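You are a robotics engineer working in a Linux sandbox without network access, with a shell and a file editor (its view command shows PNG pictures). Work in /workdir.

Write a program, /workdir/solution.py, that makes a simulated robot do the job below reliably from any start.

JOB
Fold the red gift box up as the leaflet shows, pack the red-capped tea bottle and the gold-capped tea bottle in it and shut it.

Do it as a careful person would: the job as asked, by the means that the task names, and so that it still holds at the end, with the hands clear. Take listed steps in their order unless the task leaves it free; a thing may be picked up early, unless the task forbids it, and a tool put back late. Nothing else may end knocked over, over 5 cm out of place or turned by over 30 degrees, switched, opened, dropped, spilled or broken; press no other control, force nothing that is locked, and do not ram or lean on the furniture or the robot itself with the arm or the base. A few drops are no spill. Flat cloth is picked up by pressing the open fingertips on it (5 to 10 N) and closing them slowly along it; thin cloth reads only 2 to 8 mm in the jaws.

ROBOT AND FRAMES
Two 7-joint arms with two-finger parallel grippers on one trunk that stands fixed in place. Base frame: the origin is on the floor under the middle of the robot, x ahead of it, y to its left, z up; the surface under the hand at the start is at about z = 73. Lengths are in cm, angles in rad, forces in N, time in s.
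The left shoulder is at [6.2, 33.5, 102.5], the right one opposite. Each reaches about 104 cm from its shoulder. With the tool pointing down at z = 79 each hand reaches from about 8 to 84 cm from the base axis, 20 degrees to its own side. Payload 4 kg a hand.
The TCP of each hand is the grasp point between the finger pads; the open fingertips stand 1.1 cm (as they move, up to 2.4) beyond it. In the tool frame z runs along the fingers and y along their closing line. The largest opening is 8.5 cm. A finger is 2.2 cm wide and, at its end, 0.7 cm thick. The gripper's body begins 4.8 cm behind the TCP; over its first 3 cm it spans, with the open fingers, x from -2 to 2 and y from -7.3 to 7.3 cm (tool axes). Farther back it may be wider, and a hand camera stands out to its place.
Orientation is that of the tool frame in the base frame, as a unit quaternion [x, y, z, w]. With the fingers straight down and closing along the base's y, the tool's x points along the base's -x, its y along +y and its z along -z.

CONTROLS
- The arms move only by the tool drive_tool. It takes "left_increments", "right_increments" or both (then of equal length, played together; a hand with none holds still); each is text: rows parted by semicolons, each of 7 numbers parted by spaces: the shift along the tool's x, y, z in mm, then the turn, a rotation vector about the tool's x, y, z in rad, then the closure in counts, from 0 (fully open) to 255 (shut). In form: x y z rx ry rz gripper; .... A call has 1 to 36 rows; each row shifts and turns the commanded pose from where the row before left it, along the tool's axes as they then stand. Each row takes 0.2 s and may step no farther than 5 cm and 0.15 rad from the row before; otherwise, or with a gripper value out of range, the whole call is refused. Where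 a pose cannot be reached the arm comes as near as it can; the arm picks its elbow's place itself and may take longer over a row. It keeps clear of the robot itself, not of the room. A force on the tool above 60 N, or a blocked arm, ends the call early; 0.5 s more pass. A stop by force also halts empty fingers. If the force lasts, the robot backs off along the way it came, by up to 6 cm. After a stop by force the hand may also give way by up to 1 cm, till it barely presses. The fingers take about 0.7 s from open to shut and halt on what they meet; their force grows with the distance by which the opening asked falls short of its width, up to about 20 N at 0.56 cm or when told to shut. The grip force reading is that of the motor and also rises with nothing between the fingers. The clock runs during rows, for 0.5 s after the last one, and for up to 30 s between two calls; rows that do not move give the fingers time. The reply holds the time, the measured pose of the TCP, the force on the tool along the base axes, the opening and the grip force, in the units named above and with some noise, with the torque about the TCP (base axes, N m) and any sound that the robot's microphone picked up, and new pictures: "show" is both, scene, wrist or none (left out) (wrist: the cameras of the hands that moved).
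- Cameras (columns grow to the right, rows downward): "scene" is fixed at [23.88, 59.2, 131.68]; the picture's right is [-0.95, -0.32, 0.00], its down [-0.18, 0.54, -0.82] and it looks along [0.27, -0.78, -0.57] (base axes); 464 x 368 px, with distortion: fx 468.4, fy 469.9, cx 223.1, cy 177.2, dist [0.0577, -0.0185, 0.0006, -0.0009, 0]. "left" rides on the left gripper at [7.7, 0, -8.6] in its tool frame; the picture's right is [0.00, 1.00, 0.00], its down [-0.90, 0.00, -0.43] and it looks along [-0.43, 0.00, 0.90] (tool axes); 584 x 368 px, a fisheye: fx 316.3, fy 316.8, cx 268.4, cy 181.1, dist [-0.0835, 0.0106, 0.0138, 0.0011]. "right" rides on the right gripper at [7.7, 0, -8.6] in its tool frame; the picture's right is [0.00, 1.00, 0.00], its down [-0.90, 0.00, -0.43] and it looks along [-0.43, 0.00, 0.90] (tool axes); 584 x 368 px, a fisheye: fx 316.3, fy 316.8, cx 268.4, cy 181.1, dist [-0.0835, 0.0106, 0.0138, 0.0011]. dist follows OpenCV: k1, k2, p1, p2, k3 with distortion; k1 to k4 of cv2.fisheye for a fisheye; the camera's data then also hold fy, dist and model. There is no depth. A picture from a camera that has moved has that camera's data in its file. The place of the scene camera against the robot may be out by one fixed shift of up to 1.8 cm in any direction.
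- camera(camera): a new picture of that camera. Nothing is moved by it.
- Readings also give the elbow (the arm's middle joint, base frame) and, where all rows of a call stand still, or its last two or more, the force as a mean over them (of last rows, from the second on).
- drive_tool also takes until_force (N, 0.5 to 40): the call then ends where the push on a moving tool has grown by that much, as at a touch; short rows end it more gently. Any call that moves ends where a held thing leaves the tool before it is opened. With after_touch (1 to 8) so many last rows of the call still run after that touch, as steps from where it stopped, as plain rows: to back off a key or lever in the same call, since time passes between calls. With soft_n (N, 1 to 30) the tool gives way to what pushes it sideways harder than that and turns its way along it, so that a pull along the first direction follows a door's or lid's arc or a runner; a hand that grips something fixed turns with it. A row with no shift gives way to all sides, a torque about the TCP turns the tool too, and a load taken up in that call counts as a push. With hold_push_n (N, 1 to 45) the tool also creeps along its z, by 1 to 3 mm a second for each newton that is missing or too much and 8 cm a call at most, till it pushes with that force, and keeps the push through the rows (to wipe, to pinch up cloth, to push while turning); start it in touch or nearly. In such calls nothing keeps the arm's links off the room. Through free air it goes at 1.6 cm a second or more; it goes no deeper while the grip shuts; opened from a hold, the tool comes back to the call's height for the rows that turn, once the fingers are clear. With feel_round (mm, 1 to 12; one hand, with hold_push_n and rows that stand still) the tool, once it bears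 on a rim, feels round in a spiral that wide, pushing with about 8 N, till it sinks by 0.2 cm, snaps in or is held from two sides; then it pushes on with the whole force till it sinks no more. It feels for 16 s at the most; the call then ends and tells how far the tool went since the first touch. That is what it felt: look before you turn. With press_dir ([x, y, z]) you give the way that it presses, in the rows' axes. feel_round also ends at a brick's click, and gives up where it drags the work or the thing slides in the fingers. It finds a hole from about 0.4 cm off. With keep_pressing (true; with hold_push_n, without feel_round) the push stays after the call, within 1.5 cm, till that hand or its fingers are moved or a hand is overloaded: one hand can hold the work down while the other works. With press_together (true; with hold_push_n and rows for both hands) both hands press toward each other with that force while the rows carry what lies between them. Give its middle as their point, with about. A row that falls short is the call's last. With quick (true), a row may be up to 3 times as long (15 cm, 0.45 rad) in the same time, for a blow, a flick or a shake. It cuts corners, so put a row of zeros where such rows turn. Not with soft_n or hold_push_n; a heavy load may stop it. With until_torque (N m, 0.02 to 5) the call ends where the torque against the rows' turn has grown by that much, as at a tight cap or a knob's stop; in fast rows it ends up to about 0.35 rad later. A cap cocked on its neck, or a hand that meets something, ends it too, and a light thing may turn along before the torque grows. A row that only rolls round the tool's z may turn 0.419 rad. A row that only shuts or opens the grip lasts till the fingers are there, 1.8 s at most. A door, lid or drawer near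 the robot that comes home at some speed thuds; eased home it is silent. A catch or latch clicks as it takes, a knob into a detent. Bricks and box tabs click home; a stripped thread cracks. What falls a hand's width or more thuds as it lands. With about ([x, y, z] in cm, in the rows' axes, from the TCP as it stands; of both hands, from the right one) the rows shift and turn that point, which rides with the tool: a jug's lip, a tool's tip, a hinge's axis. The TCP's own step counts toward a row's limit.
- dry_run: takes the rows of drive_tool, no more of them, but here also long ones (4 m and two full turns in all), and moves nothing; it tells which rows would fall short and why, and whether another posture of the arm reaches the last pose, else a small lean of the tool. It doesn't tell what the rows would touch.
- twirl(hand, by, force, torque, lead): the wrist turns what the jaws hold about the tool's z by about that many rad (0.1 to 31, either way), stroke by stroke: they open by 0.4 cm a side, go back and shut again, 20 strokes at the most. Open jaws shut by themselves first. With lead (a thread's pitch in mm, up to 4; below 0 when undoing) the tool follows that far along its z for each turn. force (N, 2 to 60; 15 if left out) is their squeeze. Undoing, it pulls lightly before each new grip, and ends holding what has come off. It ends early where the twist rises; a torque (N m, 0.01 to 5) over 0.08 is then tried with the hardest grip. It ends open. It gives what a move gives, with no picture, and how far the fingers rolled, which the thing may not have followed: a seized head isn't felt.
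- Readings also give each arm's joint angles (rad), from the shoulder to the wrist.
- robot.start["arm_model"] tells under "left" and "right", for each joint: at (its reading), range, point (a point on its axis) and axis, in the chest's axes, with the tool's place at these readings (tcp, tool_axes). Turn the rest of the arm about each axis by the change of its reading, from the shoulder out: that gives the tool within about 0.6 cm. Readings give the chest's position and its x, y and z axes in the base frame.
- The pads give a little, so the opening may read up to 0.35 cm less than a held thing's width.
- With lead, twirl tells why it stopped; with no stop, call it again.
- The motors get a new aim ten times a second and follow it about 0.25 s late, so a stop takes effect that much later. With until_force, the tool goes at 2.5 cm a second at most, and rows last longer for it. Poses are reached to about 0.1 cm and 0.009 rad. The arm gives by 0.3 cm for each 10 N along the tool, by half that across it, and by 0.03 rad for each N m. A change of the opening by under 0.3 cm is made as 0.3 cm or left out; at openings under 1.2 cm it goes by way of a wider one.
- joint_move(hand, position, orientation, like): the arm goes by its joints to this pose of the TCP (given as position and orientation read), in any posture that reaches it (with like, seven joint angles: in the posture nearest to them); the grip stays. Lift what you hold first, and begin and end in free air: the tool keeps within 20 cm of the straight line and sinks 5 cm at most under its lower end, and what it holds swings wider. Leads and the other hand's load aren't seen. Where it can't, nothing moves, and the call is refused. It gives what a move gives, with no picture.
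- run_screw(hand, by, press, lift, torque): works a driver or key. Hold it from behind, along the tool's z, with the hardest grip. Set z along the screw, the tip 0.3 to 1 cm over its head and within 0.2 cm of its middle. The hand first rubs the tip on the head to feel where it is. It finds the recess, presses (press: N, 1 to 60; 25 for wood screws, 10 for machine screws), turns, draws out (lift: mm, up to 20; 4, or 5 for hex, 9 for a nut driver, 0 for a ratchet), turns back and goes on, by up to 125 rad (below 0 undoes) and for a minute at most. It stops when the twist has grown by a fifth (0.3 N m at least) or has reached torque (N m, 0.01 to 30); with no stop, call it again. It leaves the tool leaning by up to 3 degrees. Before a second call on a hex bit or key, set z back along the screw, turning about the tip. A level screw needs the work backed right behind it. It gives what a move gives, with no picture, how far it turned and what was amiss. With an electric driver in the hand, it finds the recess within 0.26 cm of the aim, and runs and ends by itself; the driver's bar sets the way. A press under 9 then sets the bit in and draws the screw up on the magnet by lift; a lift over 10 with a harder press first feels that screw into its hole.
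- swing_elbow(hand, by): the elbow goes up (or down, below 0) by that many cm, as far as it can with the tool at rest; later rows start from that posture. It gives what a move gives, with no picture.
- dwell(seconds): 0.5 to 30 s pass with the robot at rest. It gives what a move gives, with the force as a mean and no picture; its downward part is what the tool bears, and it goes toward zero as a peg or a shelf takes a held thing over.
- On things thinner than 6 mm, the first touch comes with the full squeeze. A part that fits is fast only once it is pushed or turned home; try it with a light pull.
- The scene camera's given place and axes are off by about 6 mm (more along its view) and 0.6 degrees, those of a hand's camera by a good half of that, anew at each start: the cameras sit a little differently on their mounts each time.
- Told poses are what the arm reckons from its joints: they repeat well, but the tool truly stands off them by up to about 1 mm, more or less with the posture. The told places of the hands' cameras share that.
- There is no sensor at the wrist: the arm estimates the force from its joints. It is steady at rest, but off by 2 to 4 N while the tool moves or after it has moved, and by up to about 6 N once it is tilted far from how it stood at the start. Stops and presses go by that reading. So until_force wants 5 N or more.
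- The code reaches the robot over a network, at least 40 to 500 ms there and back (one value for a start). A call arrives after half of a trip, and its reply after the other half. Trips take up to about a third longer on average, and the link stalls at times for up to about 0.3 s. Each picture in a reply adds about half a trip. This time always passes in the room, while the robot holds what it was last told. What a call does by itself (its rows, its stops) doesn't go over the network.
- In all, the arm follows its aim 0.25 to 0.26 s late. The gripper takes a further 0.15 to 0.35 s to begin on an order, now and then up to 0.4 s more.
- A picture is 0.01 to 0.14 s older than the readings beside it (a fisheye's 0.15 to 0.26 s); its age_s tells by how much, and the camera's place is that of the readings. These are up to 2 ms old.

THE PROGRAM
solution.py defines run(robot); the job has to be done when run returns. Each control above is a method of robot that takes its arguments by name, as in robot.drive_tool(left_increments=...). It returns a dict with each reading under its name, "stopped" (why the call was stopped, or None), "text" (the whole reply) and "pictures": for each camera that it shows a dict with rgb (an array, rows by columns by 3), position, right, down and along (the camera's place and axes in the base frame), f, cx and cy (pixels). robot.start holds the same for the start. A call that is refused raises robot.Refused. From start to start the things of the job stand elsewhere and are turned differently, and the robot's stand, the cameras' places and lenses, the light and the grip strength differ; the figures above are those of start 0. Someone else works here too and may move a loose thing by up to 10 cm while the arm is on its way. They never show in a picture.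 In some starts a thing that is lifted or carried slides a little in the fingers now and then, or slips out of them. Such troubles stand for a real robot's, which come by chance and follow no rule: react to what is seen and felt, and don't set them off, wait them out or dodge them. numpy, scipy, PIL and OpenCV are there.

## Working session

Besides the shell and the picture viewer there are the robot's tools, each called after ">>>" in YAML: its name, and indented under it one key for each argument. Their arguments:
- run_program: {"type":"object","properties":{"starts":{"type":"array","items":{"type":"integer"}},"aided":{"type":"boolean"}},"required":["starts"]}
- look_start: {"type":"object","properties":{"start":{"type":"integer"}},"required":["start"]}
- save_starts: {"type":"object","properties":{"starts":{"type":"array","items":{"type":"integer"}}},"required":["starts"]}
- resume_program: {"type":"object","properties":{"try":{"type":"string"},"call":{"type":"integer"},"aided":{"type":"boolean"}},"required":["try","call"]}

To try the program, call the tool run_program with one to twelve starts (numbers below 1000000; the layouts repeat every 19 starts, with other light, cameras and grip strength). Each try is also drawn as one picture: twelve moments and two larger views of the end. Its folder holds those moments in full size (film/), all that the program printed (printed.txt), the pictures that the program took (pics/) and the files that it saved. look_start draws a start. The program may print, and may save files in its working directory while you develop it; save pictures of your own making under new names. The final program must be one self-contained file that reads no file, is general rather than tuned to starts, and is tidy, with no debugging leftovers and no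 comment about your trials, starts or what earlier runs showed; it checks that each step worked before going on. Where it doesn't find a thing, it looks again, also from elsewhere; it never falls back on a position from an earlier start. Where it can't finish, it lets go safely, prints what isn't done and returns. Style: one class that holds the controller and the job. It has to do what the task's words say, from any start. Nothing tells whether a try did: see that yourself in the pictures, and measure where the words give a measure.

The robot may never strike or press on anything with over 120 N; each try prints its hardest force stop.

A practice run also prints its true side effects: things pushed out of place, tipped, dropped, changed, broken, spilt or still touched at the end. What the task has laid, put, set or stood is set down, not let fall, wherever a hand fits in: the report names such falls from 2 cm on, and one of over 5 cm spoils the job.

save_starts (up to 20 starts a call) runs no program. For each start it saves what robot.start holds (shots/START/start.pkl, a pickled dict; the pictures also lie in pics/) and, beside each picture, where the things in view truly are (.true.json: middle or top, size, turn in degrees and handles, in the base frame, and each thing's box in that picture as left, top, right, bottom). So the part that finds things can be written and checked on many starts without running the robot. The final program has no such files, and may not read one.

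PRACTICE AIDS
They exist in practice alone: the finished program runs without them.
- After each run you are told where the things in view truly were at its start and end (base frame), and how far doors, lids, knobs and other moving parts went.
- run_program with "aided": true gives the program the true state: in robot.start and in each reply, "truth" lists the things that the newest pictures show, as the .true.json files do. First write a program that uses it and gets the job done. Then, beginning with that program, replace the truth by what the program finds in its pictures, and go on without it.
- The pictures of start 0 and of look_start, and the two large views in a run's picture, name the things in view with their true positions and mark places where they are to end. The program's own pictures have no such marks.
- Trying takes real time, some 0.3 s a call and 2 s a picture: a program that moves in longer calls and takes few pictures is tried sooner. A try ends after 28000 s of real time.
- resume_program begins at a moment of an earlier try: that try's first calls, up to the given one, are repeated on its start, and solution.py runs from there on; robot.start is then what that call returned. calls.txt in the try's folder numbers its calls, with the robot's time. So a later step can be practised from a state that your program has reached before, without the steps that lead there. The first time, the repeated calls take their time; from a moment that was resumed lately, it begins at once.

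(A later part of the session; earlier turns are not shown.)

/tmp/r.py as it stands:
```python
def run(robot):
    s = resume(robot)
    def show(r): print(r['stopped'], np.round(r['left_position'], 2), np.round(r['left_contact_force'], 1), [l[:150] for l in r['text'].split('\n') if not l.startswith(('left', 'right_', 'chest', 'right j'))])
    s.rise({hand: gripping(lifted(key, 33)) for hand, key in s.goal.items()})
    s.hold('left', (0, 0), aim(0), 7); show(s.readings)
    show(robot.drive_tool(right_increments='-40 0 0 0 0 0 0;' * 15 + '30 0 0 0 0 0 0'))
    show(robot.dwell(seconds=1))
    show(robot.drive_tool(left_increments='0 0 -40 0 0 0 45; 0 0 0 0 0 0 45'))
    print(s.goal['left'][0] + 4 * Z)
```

```bash
cd /workdir; cat src/d_fold.py
```

```text
    # ------------------------------------------------------------------ creasing the blank

    def hold(self, hand, spot, turn, opening):
        """Press the card onto the table with the fingertips; returns the keys that lift the hand off again."""
        down = self.key([*spot, BOARD + depth(turn, -Z, opening)], turn, opening)
        self.move(hand, raised(down, 12), raised(down, 1.5), still=1)
        self.move(hand, raised(down, -1.6), step=.6, still=1)
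        return raised(down, 2), raised(down, 14)

    def prise(self, hand, pivot, axis, edge, turn, top=55, preload=1.3):
        """Raise a flat flap by pushing on its free edge with the shut fingers and carrying it along its arc."""
        inward = np.cross(axis, Z)

        def at(angle, push, height=0.):
            return self.key(swing(pivot, axis, angle, [*edge, 0])[0] + inward * (push - 1.1) + Z * height, turn)

        first = np.degrees(.4 / ((pivot - [*edge, 0]) @ inward))
        self.move(hand, at(0, -1.3, 8), at(0, -1.3, 1), still=1)
        self.move(hand, at(0, -1.2, .3), at(0, -1, -.15), at(0, preload - .3, -.12), step=.5, still=2)
        self.move(hand, at(first, preload - .3), step=.3, still=2)      # a small lift first takes the edge off the table
        self.move(hand, at(first, -1), step=1, still=1)
        self.move(hand, at(0, -1, -.15), at(0, preload, -.12), step=.5, still=2)
        self.move(hand, *[at(angle, preload) for angle in np.linspace(0, top, 13)[1:]], step=.4, still=1)

    def crease(self, hand, panel, edge, turn, top, preload=1.3, follow=0):
        """Prise a flap up and hold it folded over to the top angle, so that it springs back to about upright."""
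        _, pivot, axis, _ = PANELS[panel]
        inward = np.cross(axis, Z)
        self.prise(hand, pivot, axis, edge, turn, preload=preload)

        def at(angle):
            leaning = rot(axis, -follow * np.clip((angle - 85) / 50, 0, 1)) @ turn
            return self.against(*folded(panel, [angle], [*edge, 0] + 1.4 * inward), leaning, .2)

        self.move(hand, *map(at, np.linspace(85, top, 7)), step=.7)
        self.wait(6)
        clear = self.key([*edge, 6] + inward, turn)
        self.move(hand, *map(at, np.linspace(top, 80, 5)[1:]), clear, raised(clear, 8), step=2)

    def front_hand(self):
        """The hand on the side where the front wall lies, unless that is too near to its shoulder."""
        hand = 'right' if np.cos(np.radians(self.place[2])) > 0 else 'left'
        edge = self.to_base([5 * SIDE[hand], -15, 0])[:2]
        return hand if np.linalg.norm(edge - SHOULDER[hand]) > 28 else OTHER[hand]

    def clearance(self):
        """Room to spare for a finger to stand on the table before the edge of the front wall."""
        return self.to_base([5 * SIDE[self.front_hand()], -15.8, 0])[0] - max(self.near - .6, PLATFORM + .5)

    def drag_blank(self):
        """Press lightly on the blank and drag it ahead, away from the edge of the table."""
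        hand, down = self.front_hand(), self.key([0, -3, BOARD], aim(0), 7)
        ahead = (down[0] + (1 - self.clearance()) * X, *down[1:])
        self.approach({hand: [raised(down, 16)]})
        self.move(hand, raised(down, 1.5), still=1)
        self.move(hand, raised(down, -.5), raised(down, -.5), raised(ahead, -.5), step=.5, still=2)
        self.move(hand, raised(ahead, 2), raised(ahead, 16))

    def fold_front_wall(self):
        hand = self.front_hand()
        side, holding = SIDE[hand], aim(0, lean(30, 0, -1))
        self.approach({OTHER[hand]: [self.key([0, 2, 20], holding, OPEN)],
                       hand: [self.key([11 * side, -16, 22], aim(0))]})
        off = self.hold(OTHER[hand], (0, 2), holding, OPEN)
        self.crease(hand, 'front wall', (5 * side, -13.35), aim(0), 136)
        self.move(hand, self.key([11 * side, -13, 20], aim(0)))
        self.move(OTHER[hand], *off)

    def slide_box(self, hand, target):
        """Pinch the raised front wall and slide the box to a place, clear of the platform and the leaflet's stand."""
        side, start = SIDE[hand], self.place.copy()
        way = np.array([*(target - start)[:2], wrap(target[2] - start[2])])
        heading = min((90, -90), key=lambda heading: max(abs(wrap(yaw + 90 + heading - 35 * side))
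                                                         for yaw in (start[2], target[2])))

        def at(height, opening, place):
            point = folded('front wall', [82], (5 * side, -6.7 - height, MID))[0]
            return self.key(point, aim(heading, lean(8, 0, 1)), opening, place=place)

        places = [start + share * way for share in np.linspace(0, 1, 13)[1:]]
        corners = outlines(self.folds.values())
        for place in places[:-1]:
            ahead = corners @ rot(Z, place[2])[0]
            place[0] = max(min(place[0], self.far - 3 - ahead.max()), PLATFORM - ahead.min())
        self.approach({hand: [at(16, 4, start)]})
        self.move(hand, at(8, 4, start), at(3, 4, start), still=1)
        self.move(hand, at(3, 0, start))
        if not .05 < self.opening(hand) < 1:
            raise RuntimeError('the front wall is not between the fingers')
        self.move(hand, *[at(3, 0, place) for place in places], step=1.5, turn=.06, still=1)
        self.place = places[-1]
        self.move(hand, at(3, 4, self.place))
        self.move(hand, at(16, 4, self.place))

    def crease_tuck(self):
        holding = aim(0, lean(30, 0, 1))
        self.approach({'left': [self.key([-12, 30, 14], aim(0))], 'right': [self.key([8, 8, 20], holding, OPEN)]})
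        off = self.hold('right', (2.5, 18.3), holding, OPEN)
        self.crease('left', 'tuck', (-4, 32.5), aim(0), 144, follow=20)
        self.drive({'left': [self.key([-16, 26, 18], aim(0))], 'right': off})

    def crease_wing(self, hand):
        side = SIDE[hand]
        turn, holding = aim(-90 * side), aim(-90 * side, lean(25, side, 0))
        self.approach({hand: [self.key([17 * side, 21.5, 16], turn)],
                       OTHER[hand]: [self.key([-9 * side, 18, 16], holding, 7)]})
        off = self.hold(OTHER[hand], (-2 * side, 18.3), holding, 7)
        self.crease(hand, hand + ' wing', (14.1 * side, 21.5), turn, 158, preload=1.1, follow=20)
        self.move(OTHER[hand], *off)

    def fold_back_wall(self):
        """Lift the lid by its tuck until the back wall's crease gives, then push both over from behind."""
        holding, u = aim(0, lean(46, -1, -.25)), -2

        def pinch(angle, opening, back=2.6):
            turn = rot(X, np.interp(angle, [0, 60], [np.clip(self.folds['tuck'] - 90, -7, 12), 45]))
            tip = folded('back wall', [angle], (u, 26.45, MID))[0] + back * turn[:, 2]
            return self.key(tip, turn @ aim(90), opening)

        def edge(angle):
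            return self.key(folded('back wall', [angle], (u, 26.6, 0))[0] + [0, .8, -3], aim(0))

        def face(angle, radius):
            return self.against(*folded('back wall', [angle], (u, 6.7 + radius, 0)), aim(0))

        self.approach({'left': [raised(pinch(0, 4, 8), 4)], 'right': [self.key([18, -1, 18], holding)]})
        self.move('left', pinch(0, 4, 8), pinch(0, 4), still=1)
        self.move('left', pinch(0, 0))
        if not .05 < self.opening('left') < 1:
            raise RuntimeError('the tuck is not between the fingers')
        off = self.hold('right', (14, 0), holding, 0)
        self.move('left', *[pinch(angle, 0) for angle in (5, 10, 15, 20, 25, 32, 39, 46, 53, 60)], step=1.5, still=1)
        self.wait(3)
        self.move('left', *[pinch(angle, 0) for angle in (45, 35, 28)], step=2, still=1)
        self.move('left', pinch(28, 4))
        self.move('left', pinch(28, 4, 12))
        self.move('left', *[self.key([u, v, z], aim(0)) for v, z in ((24, 22), (28, 18), (28, 2))])
        over = [face(105, 17), face(120, 15), face(130, 12), face(136, 9)]
        self.move('left', *map(edge, (15, 22, 30, 42, 55, 70, 85)), *over, step=1.5)
        self.wait(6)
        self.move('left', *over[2::-1], face(90, 17), edge(70), edge(62), step=2.5)
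        self.drive({'left': [self.key([-22, 18, 24], aim(0))], 'right': [off[0], self.key([22, -1, 18], holding)]})

    def fold_ears(self, hand):
        side = SIDE[hand]
        holding = aim(-90 * side, lean(18, side, 0))
        self.approach({hand: [self.key([20 * side, 0, 22], aim(-60 * side, tilt(.3 * side, 0)))],
                       OTHER[hand]: [self.key([-9 * side, -1, 24], holding, 6)]})
        off = self.hold(OTHER[hand], (-3 * side, -.5), holding, 6)
        for wall, end in (('back', 1), ('front', -1)):
            def at(angle, gap=0., height=0.):
                point, normal = folded(f'{hand} {wall} ear', [angle, self.folds[wall + ' wall'] + 2],
                                       (14.1 * side, 9 * end, 0))
                heading, u, v = (np.interp(angle, [0, 90, 155], values)
                                 for values in ((0, 80, 90 + 10 * end), (.35, .65, .85), (.22, .05, -.22)))
                return self.against(point + height * Z, normal, aim(-side * heading, tilt(side * u, end * v)), .1 - gap)

            if self.folds[f'{hand} {wall} ear'] < 72:
                self.move(hand, at(0, 5, 10), at(0, 4), at(0, 2), still=1)
                self.move(hand, *map(at, [*np.linspace(0, 90, 7), *np.linspace(90, 153, 6)[1:]]), step=.8)
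                self.wait(6)
                self.move(hand, *map(at, (136, 119, 102, 85)), at(80, 2), at(80, 4, 9), step=2)
        self.move(OTHER[hand], *off)

    def raise_inner_wall(self, hand):
        side = SIDE[hand]
        turn, holding = aim(-90 * side), aim(90 * side, lean(3, side, 0))
        pivot, axis = np.array([16.6 * side, 0, MID]), -side * Y

        def at(angle):
            leaning = aim(-90 * side, lean(np.interp(angle, [40, 60, 90, 110], [0, 15, 35, 42]), -side, 0))
            return self.against(*swing(pivot, axis, angle, (22.1 * side, 0, 0)), leaning, .2)

        self.approach({hand: [self.key([27 * side, 0, 16], turn)],
                       OTHER[hand]: [self.key([-2 * side, -6, 24], aim(0), 7),
                                     self.key([10 * side, -2, 16], holding, 7)]})
        off = self.hold(OTHER[hand], (11.9 * side, 0), holding, 7)
        self.prise(hand, pivot, axis, (23.55 * side, 0), turn, top=40)
        self.move(hand, *map(at, (60, 75, 90, 100, 112)), step=.7)
        self.wait(5)
        self.move(hand, at(90), at(60), self.key([26 * side, 0, 5], turn), self.key([28 * side, 0, 16], turn), step=2)
        self.move(OTHER[hand], *off, self.key([0, -6, 24], aim(0), 6))

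    def raise_outer_wall(self, hand):
        """Crease the inner wall right over, so that it stays square, and prise the outer wall up by its far edge."""
        side, panel = SIDE[hand], hand + ' outer wall'
        turn, holding = aim(-90 * side), aim(-90 * side, lean(18, side, 0))

        def over(angle):
            pivot = np.array([16.6 * side, 0, MID + .35 * angle / 180])
            return self.against(*swing(pivot, -side * Y, angle, (21.8 * side, 0, 0)),
                                aim(-90 * side, lean(15, -side, 0)), .2)

        def edge(angle, push):
            return self.key(folded(panel, [angle], (16.85 * side, 0, 0))[0] + side * (1.1 - push) * X, turn)

        def face(angle):
            return self.key(folded(panel, [angle], (16.2 * side, 0, 0))[0] + side * .6 * X, turn)

        self.approach({hand: [self.key([28 * side, 0, 16], turn)],
                       OTHER[hand]: [self.key([-9 * side, -2, 24], holding, 6)]})
        off = self.hold(OTHER[hand], (-3.5 * side, 0), holding, 5)
        self.move(hand, self.key([25 * side, 0, 4], turn), over(50), still=1)
        self.move(hand, *map(over, np.linspace(70, 170, 7)), step=.8)
        self.wait(6)
        self.move(hand, *map(over, (150, 125, 100, 85)), self.key([19.5 * side, 0, 3], turn), step=2)
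        self.move(hand, edge(0, -1), edge(0, .9), step=.5, still=2)
        self.move(hand, *[edge(angle, 1) for angle in (8, 16, 24, 32, 42)], step=.4, still=1)
        self.move(hand, *map(face, (52, 60, 68, 74)), step=.5)
        self.wait(5)
        self.move(hand, face(60), edge(45, 0), self.key([21 * side, 0, 5], turn), self.key([25 * side, 0, 9], turn),
                  step=1.5)
        self.drive({OTHER[hand]: off, hand: [self.key([20 * side, -6, 20], aim(0))]})

    # ------------------------------------------------------------------ locking the ends

    def brace_walls(self):
        """Hold the back and front wall upright with the left hand on their ears; returns the keys that take it off."""
        opening, pushing = 6.3, aim(0, tilt(.5, -.25))
        clear = self.key([-18, -2, 20], aim(-90, lean(40, 1, 0)), opening)
        waiting = self.key([6, -14, 16], pushing)

        def at(v, z, roll=10, u=-9.5):
            turn = rot(X, -roll) @ rot(Z, 5) @ aim(-90, lean(78, 1, 0))
            return self.key([u, v, z], turn, opening, (-1.1, -opening / 2, -2))

        def push(angle):
            return self.against(*folded('front wall', [angle], (-6, -12, 0)), pushing, .2)

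        self.approach({'left': [clear], 'right': [waiting]})
        self.move('left', at(5, 11, u=-16), at(6, 8, u=-13), at(6, 7.9), still=1)
        self.move('left', at(6, 6.9), at(4.6, 6.6), at(3.25, 6.1), at(3.25, 5.6), step=.3, still=1)
        self.move('right', self.key([0, -14, 14], pushing), push(50), still=1)
        self.move('right', push(70), push(91), step=.5, still=1)
        self.move('left', at(3.25, 5.1, 0), turn=.04, still=2)
        self.move('right', push(60), waiting)
        self.folds.update({'front wall': 90, 'back wall': 90})
        return raised(self.goal['left'], 4.5), clear

    def fold_lid_back(self):
        """Crease the lid backwards, which takes its wings out of the way of the end walls."""
        def at(angle, gap=0.):
            turn = rot(Z, 22) @ aim(0, lean(np.interp(angle, [0, 95], [58, 15]), 0, 1))
            return self.against(*folded('lid', [-angle, 90], (-1, 19.35, BOARD), Z), turn, .1 - gap)

        self.move('right', self.key([5, -5, 18], rot(Z, 22) @ aim(0, lean(30, 0, 1))), at(0, 6.5), at(0, 1.5), still=1)
        self.move('right', *map(at, np.linspace(0, 110, 11)), step=.8, until_force=18)
        self.wait(6)
        self.move('right', *map(at, np.linspace(100, 40, 5)), at(40, 5), self.key([14, -6, 20], aim(0, lean(20, 0, 1))),
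                  step=2)

    def roll_wall(self, hand):
        """Take the outer and inner wall between the fingers and shut them round the ears."""
        side = SIDE[hand]

        def outer_finger(u, z, angle, opening, back):
            turn = rot(X, 38 * back) @ aim(0, lean(angle, -side, 0))
            return self.key([side * u, .5, z], turn, opening, (0, side * opening / 2, 0))

        def raising(wall, radius, angle, back):
            u, _, z = folded('right outer wall', [wall], (9.62 + radius, 0, 0))[0]
            return outer_finger(u, z, angle, OPEN, back)

        def rolling(bend, radius, z, back):
            top = np.interp(bend, [135, 180], [0, 75])
            point, normal = folded('right inner wall', [bend - top, top, 90], (17.02 + radius, 0, 0))
            span = np.array([9.72 - point[0], (point[2] - z) / np.cos(np.radians(38 * back))])
            return outer_finger(9.72, z, np.degrees(np.arctan2(span[1], span[0])), np.linalg.norm(span), back)

        self.move(hand, outer_finger(26, 16, 30, OPEN, 0), outer_finger(26, 7, 45, OPEN, 0),
                  outer_finger(19, 3.6, 50, OPEN, 0), raising(45, 5.4, 50, 0), still=1)
        self.move(hand, raising(60, 5.2, 50, .15), raising(75, 5, 48, .3), raising(89, 4.6, 45, .5), step=.7, still=1)
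        for stage in ((90, 4.8, 4.6, .7), (105, 4.8, 4.3, .8), (120, 4.6, 4, .9), (135, 4.4, 3.8, 1),
                      (150, 4.2, 3.6, 1), (170, 4, 3.2, 1)):
            self.move(hand, rolling(*stage), step=.5, turn=.08, still=2, until_force=30)
            if closure(self.opening(hand) - 1.2) < self.goal[hand][2] and self.opening(hand) > 4:
                raise RuntimeError('the inner wall is stuck between the fingers')
        self.astride(hand, 3, 0, step=.5)
        self.astride(hand, 2.2, 0)

    def astride(self, hand, z, opening, v=.5, step=.3, still=3):
        """Move with one finger on either side of the doubled end wall."""
        self.move(hand, self.key([9.28 * SIDE[hand], v, z], rot(X, 38) @ aim(0), opening), step=step, still=still)

    def latch_wall(self, hand):
        """Pinch the doubled wall lightly and press on its top with the palm till both tabs click into their slots."""
        self.clicks = 0
        for opening in (.8, .9, .72, .8):
            self.astride(hand, 2, 1.8)
            self.astride(hand, 1.9, opening)
            for z in (1, .4, .1, -.15, -.35, -.55):
                self.astride(hand, z, opening)
                if self.clicks >= 2 or np.linalg.norm(self.force(hand)) > 50:
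                    break
            self.wait(3)
            self.astride(hand, 2, opening, step=1, still=1)
            if self.clicks >= 2:
                break
        opening = 4 if self.clicks else OPEN
        self.astride(hand, 2.8, opening)
        self.astride(hand, 9, opening, v=-4, step=4, still=0)
        self.move(hand, self.key([20 * SIDE[hand], -4, 18], aim(0), opening))

    def lock_right_end(self):
        off = self.brace_walls()
        if self.folds['lid'] > -60:
            self.fold_lid_back()
        self.look({'lid': -68}, hands=['right'])
        if self.folds['lid'] > -50:
            raise RuntimeError('the lid does not stay back')
        self.roll_wall('right')
        self.move('left', off[0], step=1.5)
        self.latch_wall('right')
        self.move('left', off[1])

    def lock_left_end(self):
        down = self.key([9.3, 0, 7], aim(-90, lean(20, -1, 0)))
        self.approach({'right': [raised(down, 10)]})
        self.move('right', raised(down, 1.5), still=1)
        self.move('right', raised(down, -1), step=.6, still=1)
        self.roll_wall('left')
        self.latch_wall('left')
        self.move('right', raised(down, 2), raised(down, 12))

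    # ------------------------------------------------------------------ the lid

    def on_lid(self, angle, gap=0.):
        """The right hand's key on the outside of the lid."""
        return self.against(*folded('lid', [angle, 90], (3.5, 24.7, 0)), aim(0, tilt(.25, 0)), -gap)

    def bring_lid_over(self):
        """Hook the lid's edge with the right hand and swing it over the box, which the left hand holds down."""
        def edge(angle, gap=0., back=0.):
            turn = aim(0, tilt(np.interp(angle, [-58, 30], [.5, .25]), np.interp(angle, [-58, -10], [-.2, 0])))
            tip = folded('lid', [angle, 90], (3.5, 26.45, 0))[0] + (.9 + gap) * Y + turn[:, 2] * (2.2 - back)
            return self.key(tip, turn)

        start = min(self.folds['lid'], 0)
        down = self.key([-9.6, -4.5, 7], aim(90, lean(27, 1, 0)))
        self.approach({'right': [edge(start, 2.5, 10)], 'left': [raised(down, 10)]})
        self.drive({'right': [edge(start, 2)], 'left': [raised(down, 1.5)]}, still=1)
        self.move('left', raised(down, -1), step=.6, still=1)
        self.move('right', *map(edge, np.linspace(start, 0, 7)), *map(self.on_lid, (15, 30, 45)), step=1.5, still=1)
        self.move('left', raised(down, 1.5), self.key([-20, -9, 15], aim(90, lean(20, 1, .5))))
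        self.move('right', self.on_lid(52), step=.8)
        self.wait(4)
        self.move('right', *map(self.on_lid, (35, 20, 5)), self.on_lid(5, 2), raised(self.on_lid(5, 2), 8), step=2)

    def shut_lid(self):
        """The right hand brings the lid down while the left steers the tuck inside the front wall."""
        def tuck(angle, gap=0.):
            return self.against(*folded('tuck', [angle, 54, 90], (-4.5, 31.4, 0)), guiding, -gap)

        def guide(v, z):
            return self.against(np.array([-4.5, v, z]), unit([0, -1, .2]), guiding)

        start, first, guiding = min(self.folds['lid'], 50), min(self.folds['tuck'], 95) - 5, aim(90, tilt(-.35, -.55))
        self.approach({'right': [raised(self.on_lid(start, 2), 7)],
                       'left': [self.key([-18, -9, 15], aim(90, lean(20, 1, .5)))]})
        self.move('right', self.on_lid(start, 2), *map(self.on_lid, np.linspace(start, 56, 5)), step=1.5)
        self.move('left', tuck(first, 3.5), step=2, still=1)
        self.move('left', *map(tuck, np.linspace(first, 105, 6)), guide(-4.9, 9.6), step=.6, still=1)
        unloaded = self.force('right')[2]
        for angle, v, z in ((59, -4.7, 9.4), (62, -4.7, 9.1), (65, -4.8, 8.9), (68, -5.2, 8.8), (71, -5.6, 8.8)):
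            self.drive({'right': [self.on_lid(angle)], 'left': [guide(v, z)]}, step=.4, still=1)
            if self.force('right')[2] > unloaded + 10:
                self.move('right', self.on_lid(45), step=1)
                self.move('left', guide(-12, 11), step=1.5)
                raise RuntimeError('the tuck stands on the front wall')
        self.move('left', guide(-9, 9.5), guide(-12, 16), self.key([-22, -10, 26], aim(45)))
        self.move('right', *map(self.on_lid, (76, 81, 85)), step=.4, still=2, until_force=18)
        if self.readings['stopped']:
            raise RuntimeError('something keeps the lid from going down')
        self.move('right', *map(self.on_lid, (88, 90, 92, 94)), step=.4, still=2, until_force=25)
        self.wait(5)
        self.move('right', self.on_lid(90, 2), self.on_lid(90, 14), step=1)
```

```bash
cd /workdir; cat src/e_bottle.py src/f_job.py src/z_dev.py src/r.py; cat dev/mk.sh dev/sum.py dev/sub.py
```

```text
    # ------------------------------------------------------------------ the bottles

    def bottle_hand(self, name):
        return 'left' if self.bottles[name][1] > 0 else 'right'

    def lying(self, name):
        return self.bottles[name][2] > 45

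    def spot_in_box(self, name):
        """Where the middle of a bottle is in the box frame."""
        return (self.bottles[name][:2] - self.place[:2]) @ rot(Z, self.place[2])[:2, :2]

    def in_box(self, name):
        return np.all(np.abs(self.spot_in_box(name)) < [8, 5.5])

    def holds_cap(self, hand):
        return abs(self.opening(hand) - CAP_WIDTH) < .5

    def grip_cap(self, hand, key):
        self.move(hand, gripping(key))
        if not self.holds_cap(hand):
            self.move(hand, gripping(key, 6))
            raise RuntimeError('the cap is not between the fingers')

    def hover(self, hand, name, key):
        """Look at a bottle from a key over it, and follow it till it is seen twice in the same place."""
        for _ in range(4):
            before = self.bottles[name]
            self.move(hand, key(), still=1, show='wrist')
            if not self.find_bottle(name, self.views(), before, 13) or self.bottles[name][2] != before[2]:
                break
            if np.linalg.norm((self.bottles[name] - before)[:2]) < 1.5:
                return
        raise RuntimeError('the bottle is not as it was seen')

    def carry(self, name, route, floor=0.):
        """Take a standing bottle by its cap along a route of spots and heights, and stand it at the last."""
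        hand = self.bottle_hand(name)
        distance = np.linalg.norm(self.bottles[name][:2] - SHOULDER[hand])
        turn = aim(-90, lean(np.clip(1.5 * (distance - 55), 0, 45), 1, 0))

        def over(spot, height, opening=0):
            return np.array([*spot[:2], TABLE + CAP_HEIGHT + .1 + height]) - .6 * turn[:, 2], turn, closure(opening)

        def set_down(spot, height):
            self.move(hand, over(spot, height), step=.4, still=1)
            self.carrying = False
            self.move(hand, over(spot, height, 6))
            self.move(hand, over(spot, 9, 6))

        self.hover(hand, name, lambda: over(self.bottles[name], 12, OPEN))
        start, ground = self.bottles[name], BOARD * self.in_box(name)
        self.move(hand, over(start, 5, OPEN), over(start, ground, OPEN), still=1)
        self.grip_cap(hand, over(start, ground))
        self.carrying, passed = True, [over(start, ground + .8)]
        try:
            self.move(hand, *passed, step=2.5)
            for spot, height in route:
                if height > 5 > passed[-1][0][2] - TABLE - CAP_HEIGHT:
                    self.watch(OTHER[hand])
                self.move(hand, over(spot, height), step=2.5)
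                passed.append(over(spot, height))
            set_down(route[-1][0], floor)
        except RuntimeError:
            if self.carrying and self.holds_cap(hand):
                self.move(hand, *passed[::-1], step=2.5)
                set_down(start, ground)
            raise
        finally:
            self.carrying = False
        self.bottles[name] = np.array([*route[-1][0][:2], 0, 0])

    def stand_in_box(self, name, spot):
        beside, inside = self.to_base([15 * SIDE[self.bottle_hand(name)], spot[1] - 1, 0]), self.to_base([*spot, 0])
        way_in = [] if self.in_box(name) else [(beside, .8), (beside, 8.6), (inside, 8.6)]
        self.carry(name, way_in + [(inside, 1)], BOARD)

    def lay_down(self, name, v):
        """Tip a bottle that stands in the box over by its cap, till it lies along the box at v."""
        spot = self.spot_in_box(name)

        def at(angle, opening=0., back=0.):
            late = np.clip((angle - 45) / 45, 0, 1)
            cap = [np.interp(angle, [0, 50, 90], [spot[0], -6.2, BOTTLE_HEIGHT / 2 - CAP_HEIGHT]),
                   spot[1] + late * (v - spot[1]),
                   BOARD + np.interp(angle, [0, 10, 80, 90], [0, .4, .4, 0])
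                   + CAP_HEIGHT * np.cos(np.radians(angle)) + BOTTLE_RADIUS * np.sin(np.radians(angle))]
            turn = rot(Y, -angle) @ rot(Z, -15 * np.sign(v) * late) @ np.column_stack([Z, Y, -X])
            return gripping(self.key(cap + turn[:, 2] * (1 - back), turn, CAP_WIDTH), opening)

        self.move('right', raised(at(0, 6, 8), 8), at(0, 6, 8))
        self.watch('left')
        self.move('right', at(0, 6), still=1)
        self.grip_cap('right', at(0))
        self.move('right', *map(at, (*np.arange(7.5, 60, 7.5), *range(60, 91, 5))), step=1.2, turn=.1, still=1)
        self.move('right', at(90, 4.6), still=2)
        self.move('right', at(90, 4.6, 5), at(90, 4.6, 14), step=2)

    def stand_up(self, name):
        """Raise a bottle that lies on the table by its cap, over the rim of its foot."""
        hand = self.bottle_hand(name)

        def at(angle, opening=0., back=0.):
            x, y, _, heading = self.bottles[name]
            along = rot(Z, heading) @ X
            slant = 33 - 9 * along[:2] @ unit(np.subtract((x, y), SHOULDER[hand]))
            sideways = min(heading + 90, heading - 90, key=lambda side: abs(wrap(side + 90 - 30 * SIDE[hand])))
            tipping = rot(np.cross(along, Z), angle)
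            turn = tipping @ aim(sideways, lean(slant, *-along[:2]))
            cap = [x, y, TABLE] - BOTTLE_HEIGHT / 2 * along + tipping @ (CAP_HEIGHT * along + BOTTLE_RADIUS * Z)
            return cap - (back + .6) * turn[:, 2], turn, closure(opening)

        self.hover(hand, name, lambda: raised(at(0, OPEN, 8), 12))
        self.move(hand, at(0, 7, 8), at(0, 7), still=1)
        self.grip_cap(hand, at(0))
        self.move(hand, *map(at, np.linspace(0, 90, 13)), step=1.2, turn=.1, still=1)
        self.move(hand, at(90, 7))
        self.move(hand, at(90, 7, 5), raised(at(90, 7, 5), 8))

    # ------------------------------------------------------------------ the job

    def attempt(self, what, step, look, done, tries=4):
        """Do a step and look, till it is seen to have worked."""
        for _ in range(tries):
            if done():
                return
            try:
                step()
            except RuntimeError as trouble:
                print(f'While trying to {what}: {trouble}.')
                self.withdraw()
            look()
        if not done():
            raise RuntimeError(f'could not {what}')

    def fold(self, what, step, angles, slack=16, along=()):
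        """Attempt a step that has to bring hinges to these angles, less the slack; others move along with them."""
        self.attempt(what, step, lambda: self.look({**angles, **dict(along)}),
                     lambda: all(self.folds[name] > angle - slack for name, angle in angles.items()))

    def shift(self, hand, x, y):
        target = np.array([x, y, -90.])
        self.attempt('slide the box into place', lambda: self.slide_box(hand(), target), self.look,
                     lambda: np.linalg.norm((self.place - target)[:2]) < 2 and abs(wrap(self.place[2] + 90)) < 4)

    def park(self, name):
        spot = self.parking_spot(name)
        self.attempt(f'put the {name}-capped bottle aside',
                     lambda: self.stand_up(name) if self.lying(name) else self.carry(name, [(spot, .8)]),
                     lambda: self.seek_bottle(name),
                     lambda: np.linalg.norm(self.bottles[name][:2] - spot) < 3 and not self.lying(name), tries=6)

    def clear_table(self):
        for name in list(self.bottles):
            self.park(name)
        self.look()

    def form_box(self):
        self.attempt('draw the blank onto the table', self.drag_blank, self.look, lambda: self.clearance() > 0)
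        self.fold('fold the front wall up', self.fold_front_wall, {'front wall': 74})
        self.shift(self.front_hand, min(38, self.far - 40), 6)
        self.fold('crease the tuck', self.crease_tuck, {'tuck': 82})
        for hand in SIDE:
            self.fold(f'crease the {hand} wing', lambda: self.crease_wing(hand), {hand + ' wing': 93})
        self.fold('fold the back wall up', self.fold_back_wall, {'back wall': 69})
        self.shift(lambda: 'right', min(50, self.far - 20), 0)
        for hand in ('right', 'left'):
            self.fold(f'fold the {hand} ears in', lambda: self.fold_ears(hand),
                      {hand + ' back ear': 88, hand + ' front ear': 88})
        for hand, lock in (('right', self.lock_right_end), ('left', self.lock_left_end)):
            self.fold(f'raise the {hand} inner wall', lambda: self.raise_inner_wall(hand), {hand + ' inner wall': 59})
            self.fold(f'raise the {hand} outer wall', lambda: self.raise_outer_wall(hand),
                      {hand + ' outer wall': 42, hand + ' inner wall': 94})
            square = [f'{hand} {name}' for name in LOCKED] + ['front wall', 'back wall']
            self.fold(f'lock the {hand} end', lock, {hand + ' outer wall': 90}, 10,
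                      {**dict.fromkeys(square, 90), 'lid': -68})

    def pack(self, name, spot, v):
        """Stand a bottle at a spot in the box and lay it down at v."""
        def step():
            if self.lying(name):
                self.stand_up(name)
            elif np.linalg.norm(self.spot_in_box(name) - spot) < 1.2:
                self.lay_down(name, v)
            else:
                self.stand_in_box(name, spot)

        def look():
            if not self.find_bottle(name, self.look(), self.place, 12):
                self.seek_bottle(name)
                self.look()

        self.attempt(f'pack the {name}-capped bottle', step, look, lambda: self.lying(name) and self.in_box(name), 8)

    def pack_bottles(self):
        first, second = sorted(self.bottles, key=lambda name: self.bottles[name][1])
        self.pack(first, (5, .5), 3)
        free = -np.sign(self.spot_in_box(first)[1])
        self.pack(second, (5, 3.2 * free), 2.7 * free)

    def shut_box(self):
        self.fold('bring the lid over', self.bring_lid_over, {'lid': 8}, along={'tuck': self.folds['tuck']})
        self.fold('shut the lid', self.shut_lid, {'lid': 91}, 6, {'tuck': 88})

    def run(self):
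        stages = {'find the things': self.survey, 'make room': self.clear_table, 'fold the box up': self.form_box,
                  'pack the bottles': self.pack_bottles, 'shut the box': self.shut_box}
        for what, stage in list(stages.items()):
            try:
                stage()
            except RuntimeError as trouble:
                self.withdraw()
                print(f'Stopped: {trouble}. Not done: {", ".join(stages)}.')
                return
            del stages[what]
        print('The box is folded up, packed with both bottles and shut.')


def run(robot):
    GiftBoxPacker(robot).run()


import sys, pickle, traceback
np.set_printoptions(precision=2, suppress=True, linewidth=200)
SHORT = {'red gift box ': '', 'lid wing': 'wing', ' flap': ''}
ABBR = {'left ': 'L', 'right ': 'R', 'front ': 'f', 'back ': 'b', 'outer wall': 'out', 'inner wall': 'in', 'wall top': 'top'}
def log(*a):
    with open('log.txt', 'a') as f: _print(*a, file=f)
def abbr(n):
    for a, b in ABBR.items(): n = n.replace(a, b)
    return n
class Tap:
    """logs each call"""
    def __init__(s, robot): s.r = robot; s.start = robot.start; s.Refused = robot.Refused; s.n = 0; s.job = None; s.seen = {}; s.true = {}; s.take(robot.start)
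    def take(s, r):
        for t in r.get('truth') or []:
            n = t['name']
            for a, b in SHORT.items(): n = n.replace(a, b)
            s.true[n] = t
    def changes(s):
        out = []
        for n, t in s.true.items():
            if 'now' in t and n in PANELS:
                if abs(t['now'] - s.seen.get(n, 0)) > 1.4: out.append('%s=%.0f' % (abbr(n), t['now'])); s.seen[n] = t['now']
            elif n == 'red gift box' or n.endswith('tea bottle'):
                x = np.array([*t['centre'], t['yaw'] / 5 if 'box' in n else 0, t['tilt'] / 5])
                if np.abs(x - s.seen.get(n, 0)).max() > .15:
                    out.append('%s@%.1f,%.1f,%s%s' % ('' if 'box' in n else n[:3], *t['centre'][:2], '%.0f' % t['yaw'] if 'box' in n else '%.1f' % t['centre'][2], ' t%.0f' % t['tilt'] if t['tilt'] > .5 else '')); s.seen[n] = x
        return ' '.join(sorted(out))
    def call(s, name, **kw):
        where = [f for f in traceback.extract_stack()[:-2] if f.name not in ('play', 'drive', 'move', '<lambda>', 'astride', 'wait', 'note', 'grip_cap')][-1]
        try: r = getattr(s.r, name)(**kw)
        except s.r.Refused as e: log('   ! refused', name, e); raise
        s.n += 1; s.take(r); j = s.job; B = rot(Z, j.place[2]); parts = []
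        for h in SIDE:
            if h + '_increments' in kw or kw.get('hand') == h:
                R = Rotation.from_quat(r[h + '_orientation']).as_matrix(); o = r[h + '_opening']
                tip = B.T @ (np.array(r[h + '_position']) + R[:, 2] * overhang(o) - j.to_base([0, 0, 0])); q = np.array(r[h + '_joint angles'])
                lim = np.array([3.05, 2.2, 3.05, 2.53, 3.05, 2.04, 3.05]) - np.abs(q)
                parts.append('%s(%.1f %.1f %.1f) F(%.0f %.0f %.0f)%s%s%s' % (h[0].upper(), *tip, *B.T @ r[h + '_contact_force'], ' o%.2f' % o if .1 < o < 8.3 else '', ' J%d=%.2f' % (lim.argmin() + 1, q[lim.argmin()]) if lim.min() < .2 else '', ' elb%.0f' % r[h + '_elbow'][2] if r[h + '_elbow'][2] < 100 else ''))
        log('[%d %.0fs] %s:%d' % (s.n, r.get('clock', 0), where.name, where.lineno), *parts, '|', s.changes())
        for l in r['text'].split('\n'):
            if l.strip() and not l.startswith(('left_', 'right_', 'clock', 'chest', 'left joints allow', 'right joints allow', 'stops so far', 'hardest press')): log('   !', l[:250])
        return r
    def drive_tool(s, **kw): return s.call('drive_tool', **kw)
    def joint_move(s, **kw): return s.call('joint_move', **kw)
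    def dwell(s, **kw): return s.call('dwell', **kw)
    def camera(s, **kw): return s.call('camera', **kw)
    def swing_elbow(s, **kw): return s.call('swing_elbow', **kw)
class Dev(GiftBoxPacker):
    def __init__(s, robot):
        super().__init__(Tap(robot)); s.robot.job = s; s.records = []
    def record(s, kind, **kw):
        s.records.append(dict(kind=kind, n=s.robot.n, hands=list(s.readings['pictures']), true=dict(s.robot.true), place=s.place.copy(), folds=dict(s.folds), mounts=dict(s.mounts), bottles=dict(s.bottles),
                              readings={k: v for k, v in s.readings.items() if k.endswith(('_position', '_orientation', '_opening'))}, **kw))
        with open('records.pkl', 'wb') as f: pickle.dump(s.records, f)
    def truth(s):
        T = s.robot.true
        if 'red gift box' not in T: return s.place, s.folds
        b = T['red gift box']
        return np.array([*b['centre'][:2], b['yaw']], float), {n: T[n]['now'] if n in T and 'now' in T[n] else s.folds[n] for n in PANELS}
    def views(s):
        s.record('views'); return super().views()
    def locate(s, views, expected):
        s.record('look', expected=dict(expected)); super().locate(views, expected); p, f = s.truth(); e = s.place - p
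        log('    V box %.1f,%.1f,%.1f err %.2f %.2f %.1f agree %.2f' % (*s.place, e[0], e[1], wrap(e[2]), s.agreement(views)), *['%s=%.0f(%.0f)' % (abbr(n), s.folds[n], f[n]) for n in PANELS if n in expected and len(expected) < 4 or abs(f[n] - s.folds[n]) > 10 or 'outer' in n and n in expected])
    def check_unmoved(s, views):
        score, state = s.fit_place(views, s.state())
        log('    V hover shift %.2f gain %.3f' % (np.linalg.norm(s.model(state) - s.model(s.state()), axis=1).mean(), score / max(s.match(views, s.state()), 1)))
        super().check_unmoved(views)
    def map_table(s, views):
        super().map_table(views); log('    V table', s.near, s.far, s.mounts)
    def fit_bottle(s, name, views, centre, reach, lying):
        r = super().fit_bottle(name, views, centre, reach, lying); t = s.robot.true.get(name + '-capped tea bottle')
        log('    V bottle', name, '%.2f' % r[0], r[1], t and 'err %.2f' % np.linalg.norm(r[1][:2] - t['centre'][:2])); return r
_print = print
def print(*a): _print(*a); log('PRINT', *a)
def run(robot):
    job = Dev(robot); job.run(); log('END', job.robot.changes())
def resume(robot, closed=()):
    s = Dev(robot)
    for c in ('scene', 'left', 'right'): s.robot.camera(camera=c)
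    s.place, s.folds = s.truth(); s.far = 76; s.near = 27
    for h in SIDE:
        if s.goal[h][2] > 238 and s.opening(h) < .5: s.goal[h] = (*s.goal[h][:2], 255)
    return s
def state(s, tag, names, cams=('scene', 'right')):
    s.robot.true = {}
    for c in cams: s.robot.take(s.robot.r.camera(camera=c)); s.robot.n += 1
    T = s.robot.true
    log('    >>', tag, ' '.join('%s=%.1f' % (abbr(n), T[n]['now']) for n in names if n in T))
#!/bin/bash
cd /workdir; cat src/[a-f]_*.py "$@" > solution.py; python3 -m py_compile solution.py && wc -l solution.py
import sys,glob,re,collections
for d in sorted(glob.glob('/workdir/runs/%s*'%sys.argv[1]),key=lambda d:int(d.split('start')[-1])):
    L=open(d+'/log.txt').read().split('\n'); st=collections.Counter(); last=None; st2={}
    for l in L:
        m=re.match(r'\[(\d+) (\d+)s\] (\w+):(\d+)',l)
        if m: st[m[3]]+=1; last=m
        for k,v in re.findall(r'(\w+)=(-?\d+)\b',l.split('|')[-1]): st2[k]=v
    short=[(L[i-1].split(']')[0][1:].split()[0],L[i-1].split('] ')[1].split()[0],re.sub(r' \(1 is at the shoulder\)| at its end|row \d+: ','',l.split('(',1)[1])[:60]) for i,l in enumerate(L) if 'out of reach' in l and '] ' in L[i-1]]
    print(d.split('/')[-1],L[0][:14] if 'TUCK' in L[0]+L[1] else '',last[1],'calls',last[2]+'s','prise',st['prise']//6,'latch',st['latch_wall'],'lid',st2.get('lid'),'tuck',st2.get('tuck'),'tops',st2.get('Ltop'),st2.get('Rtop'),'short',len(short),short[:3])
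    for l in open(d+'/printed.txt').read().split('\n')[:6]:
        if l: print('      ',l[:200])
def sub(f,a,b):
    f='/workdir/src/'+f; s=open(f).read(); assert s.count(a)==1,(f,a[:60],s.count(a)); open(f,'w').write(s.replace(a,b))
```

```bash
cd /workdir; python3 dev/sum.py 059; for d in runs/059*; do echo "== $d"; grep -E "PRINT|V table" $d/log.txt | cut -c1-140; grep "V box" $d/log.txt | awk '{e=sqrt($5*$5+$6*$6); if(e>m)m=e; if($7*$7>y)y=$7*$7; if(a==""||$9<a)a=$9} END{print "max err",m,"yaw",sqrt(y),"min agree",a,"looks",NR}'; grep "V hover" $d/log.txt | awk '{if($4>s)s=$4; if($6>g)g=$6} END{print "hover max shift",s,"gain",g}'; done
```

```text
059_start97  397 calls 0s prise 7 latch 61 lid -65 tuck 81 tops 90 92 short 2 [('57', 'crease:662', 'the arm would meet the other arm; short by 0.4 cm and 0.0 ra'), ('58', 'crease:662', 'the arm would meet the other arm; short by 1.1 cm and 0.0 ra')]
       While trying to fold the front wall up: a pose was out of reach.
       Traceback (most recent call last):
059_start104  439 calls 0s prise 11 latch 22 lid -64 tuck 82 tops 83 84 short 0 []
       Traceback (most recent call last):
         File "solution.py", line 1303, in run
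059_start124  360 calls 0s prise 6 latch 31 lid -66 tuck 83 tops 87 92 short 0 []
       Traceback (most recent call last):
         File "solution.py", line 1303, in run
059_start144  356 calls 0s prise 6 latch 39 lid -64 tuck 82 tops 85 86 short 0 []
       Traceback (most recent call last):
         File "solution.py", line 1303, in run
059_start166  353 calls 0s prise 6 latch 27 lid -66 tuck 83 tops 91 86 short 0 []
       Traceback (most recent call last):
         File "solution.py", line 1303, in run
059_start171  353 calls 0s prise 6 latch 28 lid -65 tuck 84 tops 90 86 short 0 []
       Traceback (most recent call last):
         File "solution.py", line 1303, in run
059_start191  367 calls 0s prise 7 latch 31 lid -64 tuck 82 tops 85 92 short 0 []
       Traceback (most recent call last):
         File "solution.py", line 1303, in run
059_start212  340 calls 0s prise 6 latch 22 lid -68 tuck 83 tops 80 0 short 0 []
       Traceback (most recent call last):
         File "solution.py", line 1303, in run
059_start232  355 calls 0s prise 7 latch 21 lid -65 tuck 81 tops 90 87 short 0 []
       Traceback (most recent call last):
         File "solution.py", line 1303, in run
059_start252  363 calls 0s prise 6 latch 46 lid -64 tuck 82 tops 88 92 short 0 []
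       Traceback (most recent call last):
         File "solution.py", line 1303, in run
059_start274  348 calls 0s prise 6 latch 30 lid -64 tuck 83 tops 90 93 short 0 []
       Traceback (most recent call last):
         File "solution.py", line 1303, in run
059_start300  340 calls 0s prise 6 latch 23 lid -65 tuck 82 tops 86 90 short 0 []
       Traceback (most recent call last):
         File "solution.py", line 1303, in run
== runs/059_start104
    V table 30.0 80.0 {'left': array([-0.16,  0.18,  0.97,  0.01, -0.  ,  0.01]), 'right': array([ 0.18, -0.05,  0.31,  0.  , -0.  ,  0.  ])
max err 0.226716 yaw 0.8 min agree 0.63 looks 24
hover max shift 0.41 gain 1.018
== runs/059_start124
    V table 35.0 85.0 {'left': array([-0.12, -0.14,  0.54, -0.  ,  0.  ,  0.  ]), 'right': array([-0.11,  0.21,  0.12, -0.  , -0.  ,  0.  ])
max err 0.471699 yaw 0.6 min agree 0.63 looks 18
hover max shift 0.48 gain 1.021
== runs/059_start144
    V table 35.0 85.0 {'left': array([-0.56,  0.16,  0.37, -0.  , -0.  ,  0.  ]), 'right': array([-0.  ,  0.17,  0.85,  0.  , -0.  , -0.01])
max err 0.657647 yaw 1.3 min agree 0.66 looks 18
hover max shift 0.53 gain 1.005
== runs/059_start166
    V table 25.0 75.0 {'left': array([ 0.21, -0.35, -0.3 ,  0.  ,  0.  , -0.  ]), 'right': array([-0.58, -0.12, -0.02,  0.01, -0.01, -0.01])
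max err 0.788923 yaw 0.6 min agree 0.37 looks 20
hover max shift 0.38 gain 1.003
== runs/059_start171
    V table 19.5 69.5 {'left': array([-0.14,  0.14, -0.06,  0.01,  0.  ,  0.  ]), 'right': array([-0.12, -0.08,  0.37,  0.01, -0.  ,  0.01])
max err 0.21587 yaw 0.6 min agree 0.60 looks 19
hover max shift 0.38 gain 1.013
== runs/059_start191
    V table 25.0 75.0 {'left': array([ 0.3 , -0.12, -0.21,  0.  ,  0.  , -0.  ]), 'right': array([-0.31,  0.24,  0.23,  0.01,  0.  , -0.  ])
max err 0.247386 yaw 0.5 min agree 0.58 looks 19
hover max shift 0.40 gain 1.007
== runs/059_start212
    V table 30.0 80.5 {'left': array([0.03, 0.12, 0.38, 0.  , 0.01, 0.  ]), 'right': array([ 0.22,  0.32,  0.11,  0.01, -0.01,  0.  ])}
max err 0.240416 yaw 0.5 min agree 0.67 looks 18
hover max shift 0.48 gain 1.007
== runs/059_start232
    V table 30.0 80.5 {'left': array([-0.08, -0.11, -0.37,  0.01,  0.  , -0.  ]), 'right': array([0.04, 0.27, 0.29, 0.  , 0.  , 0.  ])}
max err 0.155242 yaw 0.7 min agree 0.65 looks 19
hover max shift 0.38 gain 1.004
== runs/059_start252
    V table 29.5 80.0 {'left': array([-0.04, -0.32,  0.15,  0.01,  0.  ,  0.01]), 'right': array([ 0.07,  0.23, -0.36,  0.  , -0.  , -0.  ])
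max err 0.374833 yaw 0.5 min agree 0.69 looks 18
hover max shift 0.38 gain 1.008
== runs/059_start274
    V table 25.0 75.5 {'left': array([ 0.16, -0.2 ,  0.11,  0.  ,  0.  , -0.  ]), 'right': array([-0.16,  0.36,  0.84,  0.01, -0.  , -0.  ])
max err 0.386005 yaw 0.6 min agree 0.56 looks 18
hover max shift 0.38 gain 1.015
== runs/059_start300
    V table 35.0 85.0 {'left': array([ 0.02, -0.16, -0.26, -0.  , -0.  , -0.  ]), 'right': array([-0.1 ,  0.16,  0.18, -0.  , -0.  ,  0.  ])
max err 0.184391 yaw 0.6 min agree 0.70 looks 18
hover max shift 0.38 gain 1.002
== runs/059_start97
    V table 30.0 80.0 {'left': array([-0.15,  0.04, -0.15,  0.01, -0.  , -0.01]), 'right': array([-0.03, -0.22,  0.25,  0.  , -0.  , -0.  ])
PRINT While trying to fold the front wall up: a pose was out of reach.
max err 0.416773 yaw 0.5 min agree 0.69 looks 19
hover max shift 0.38 gain 1.007
```

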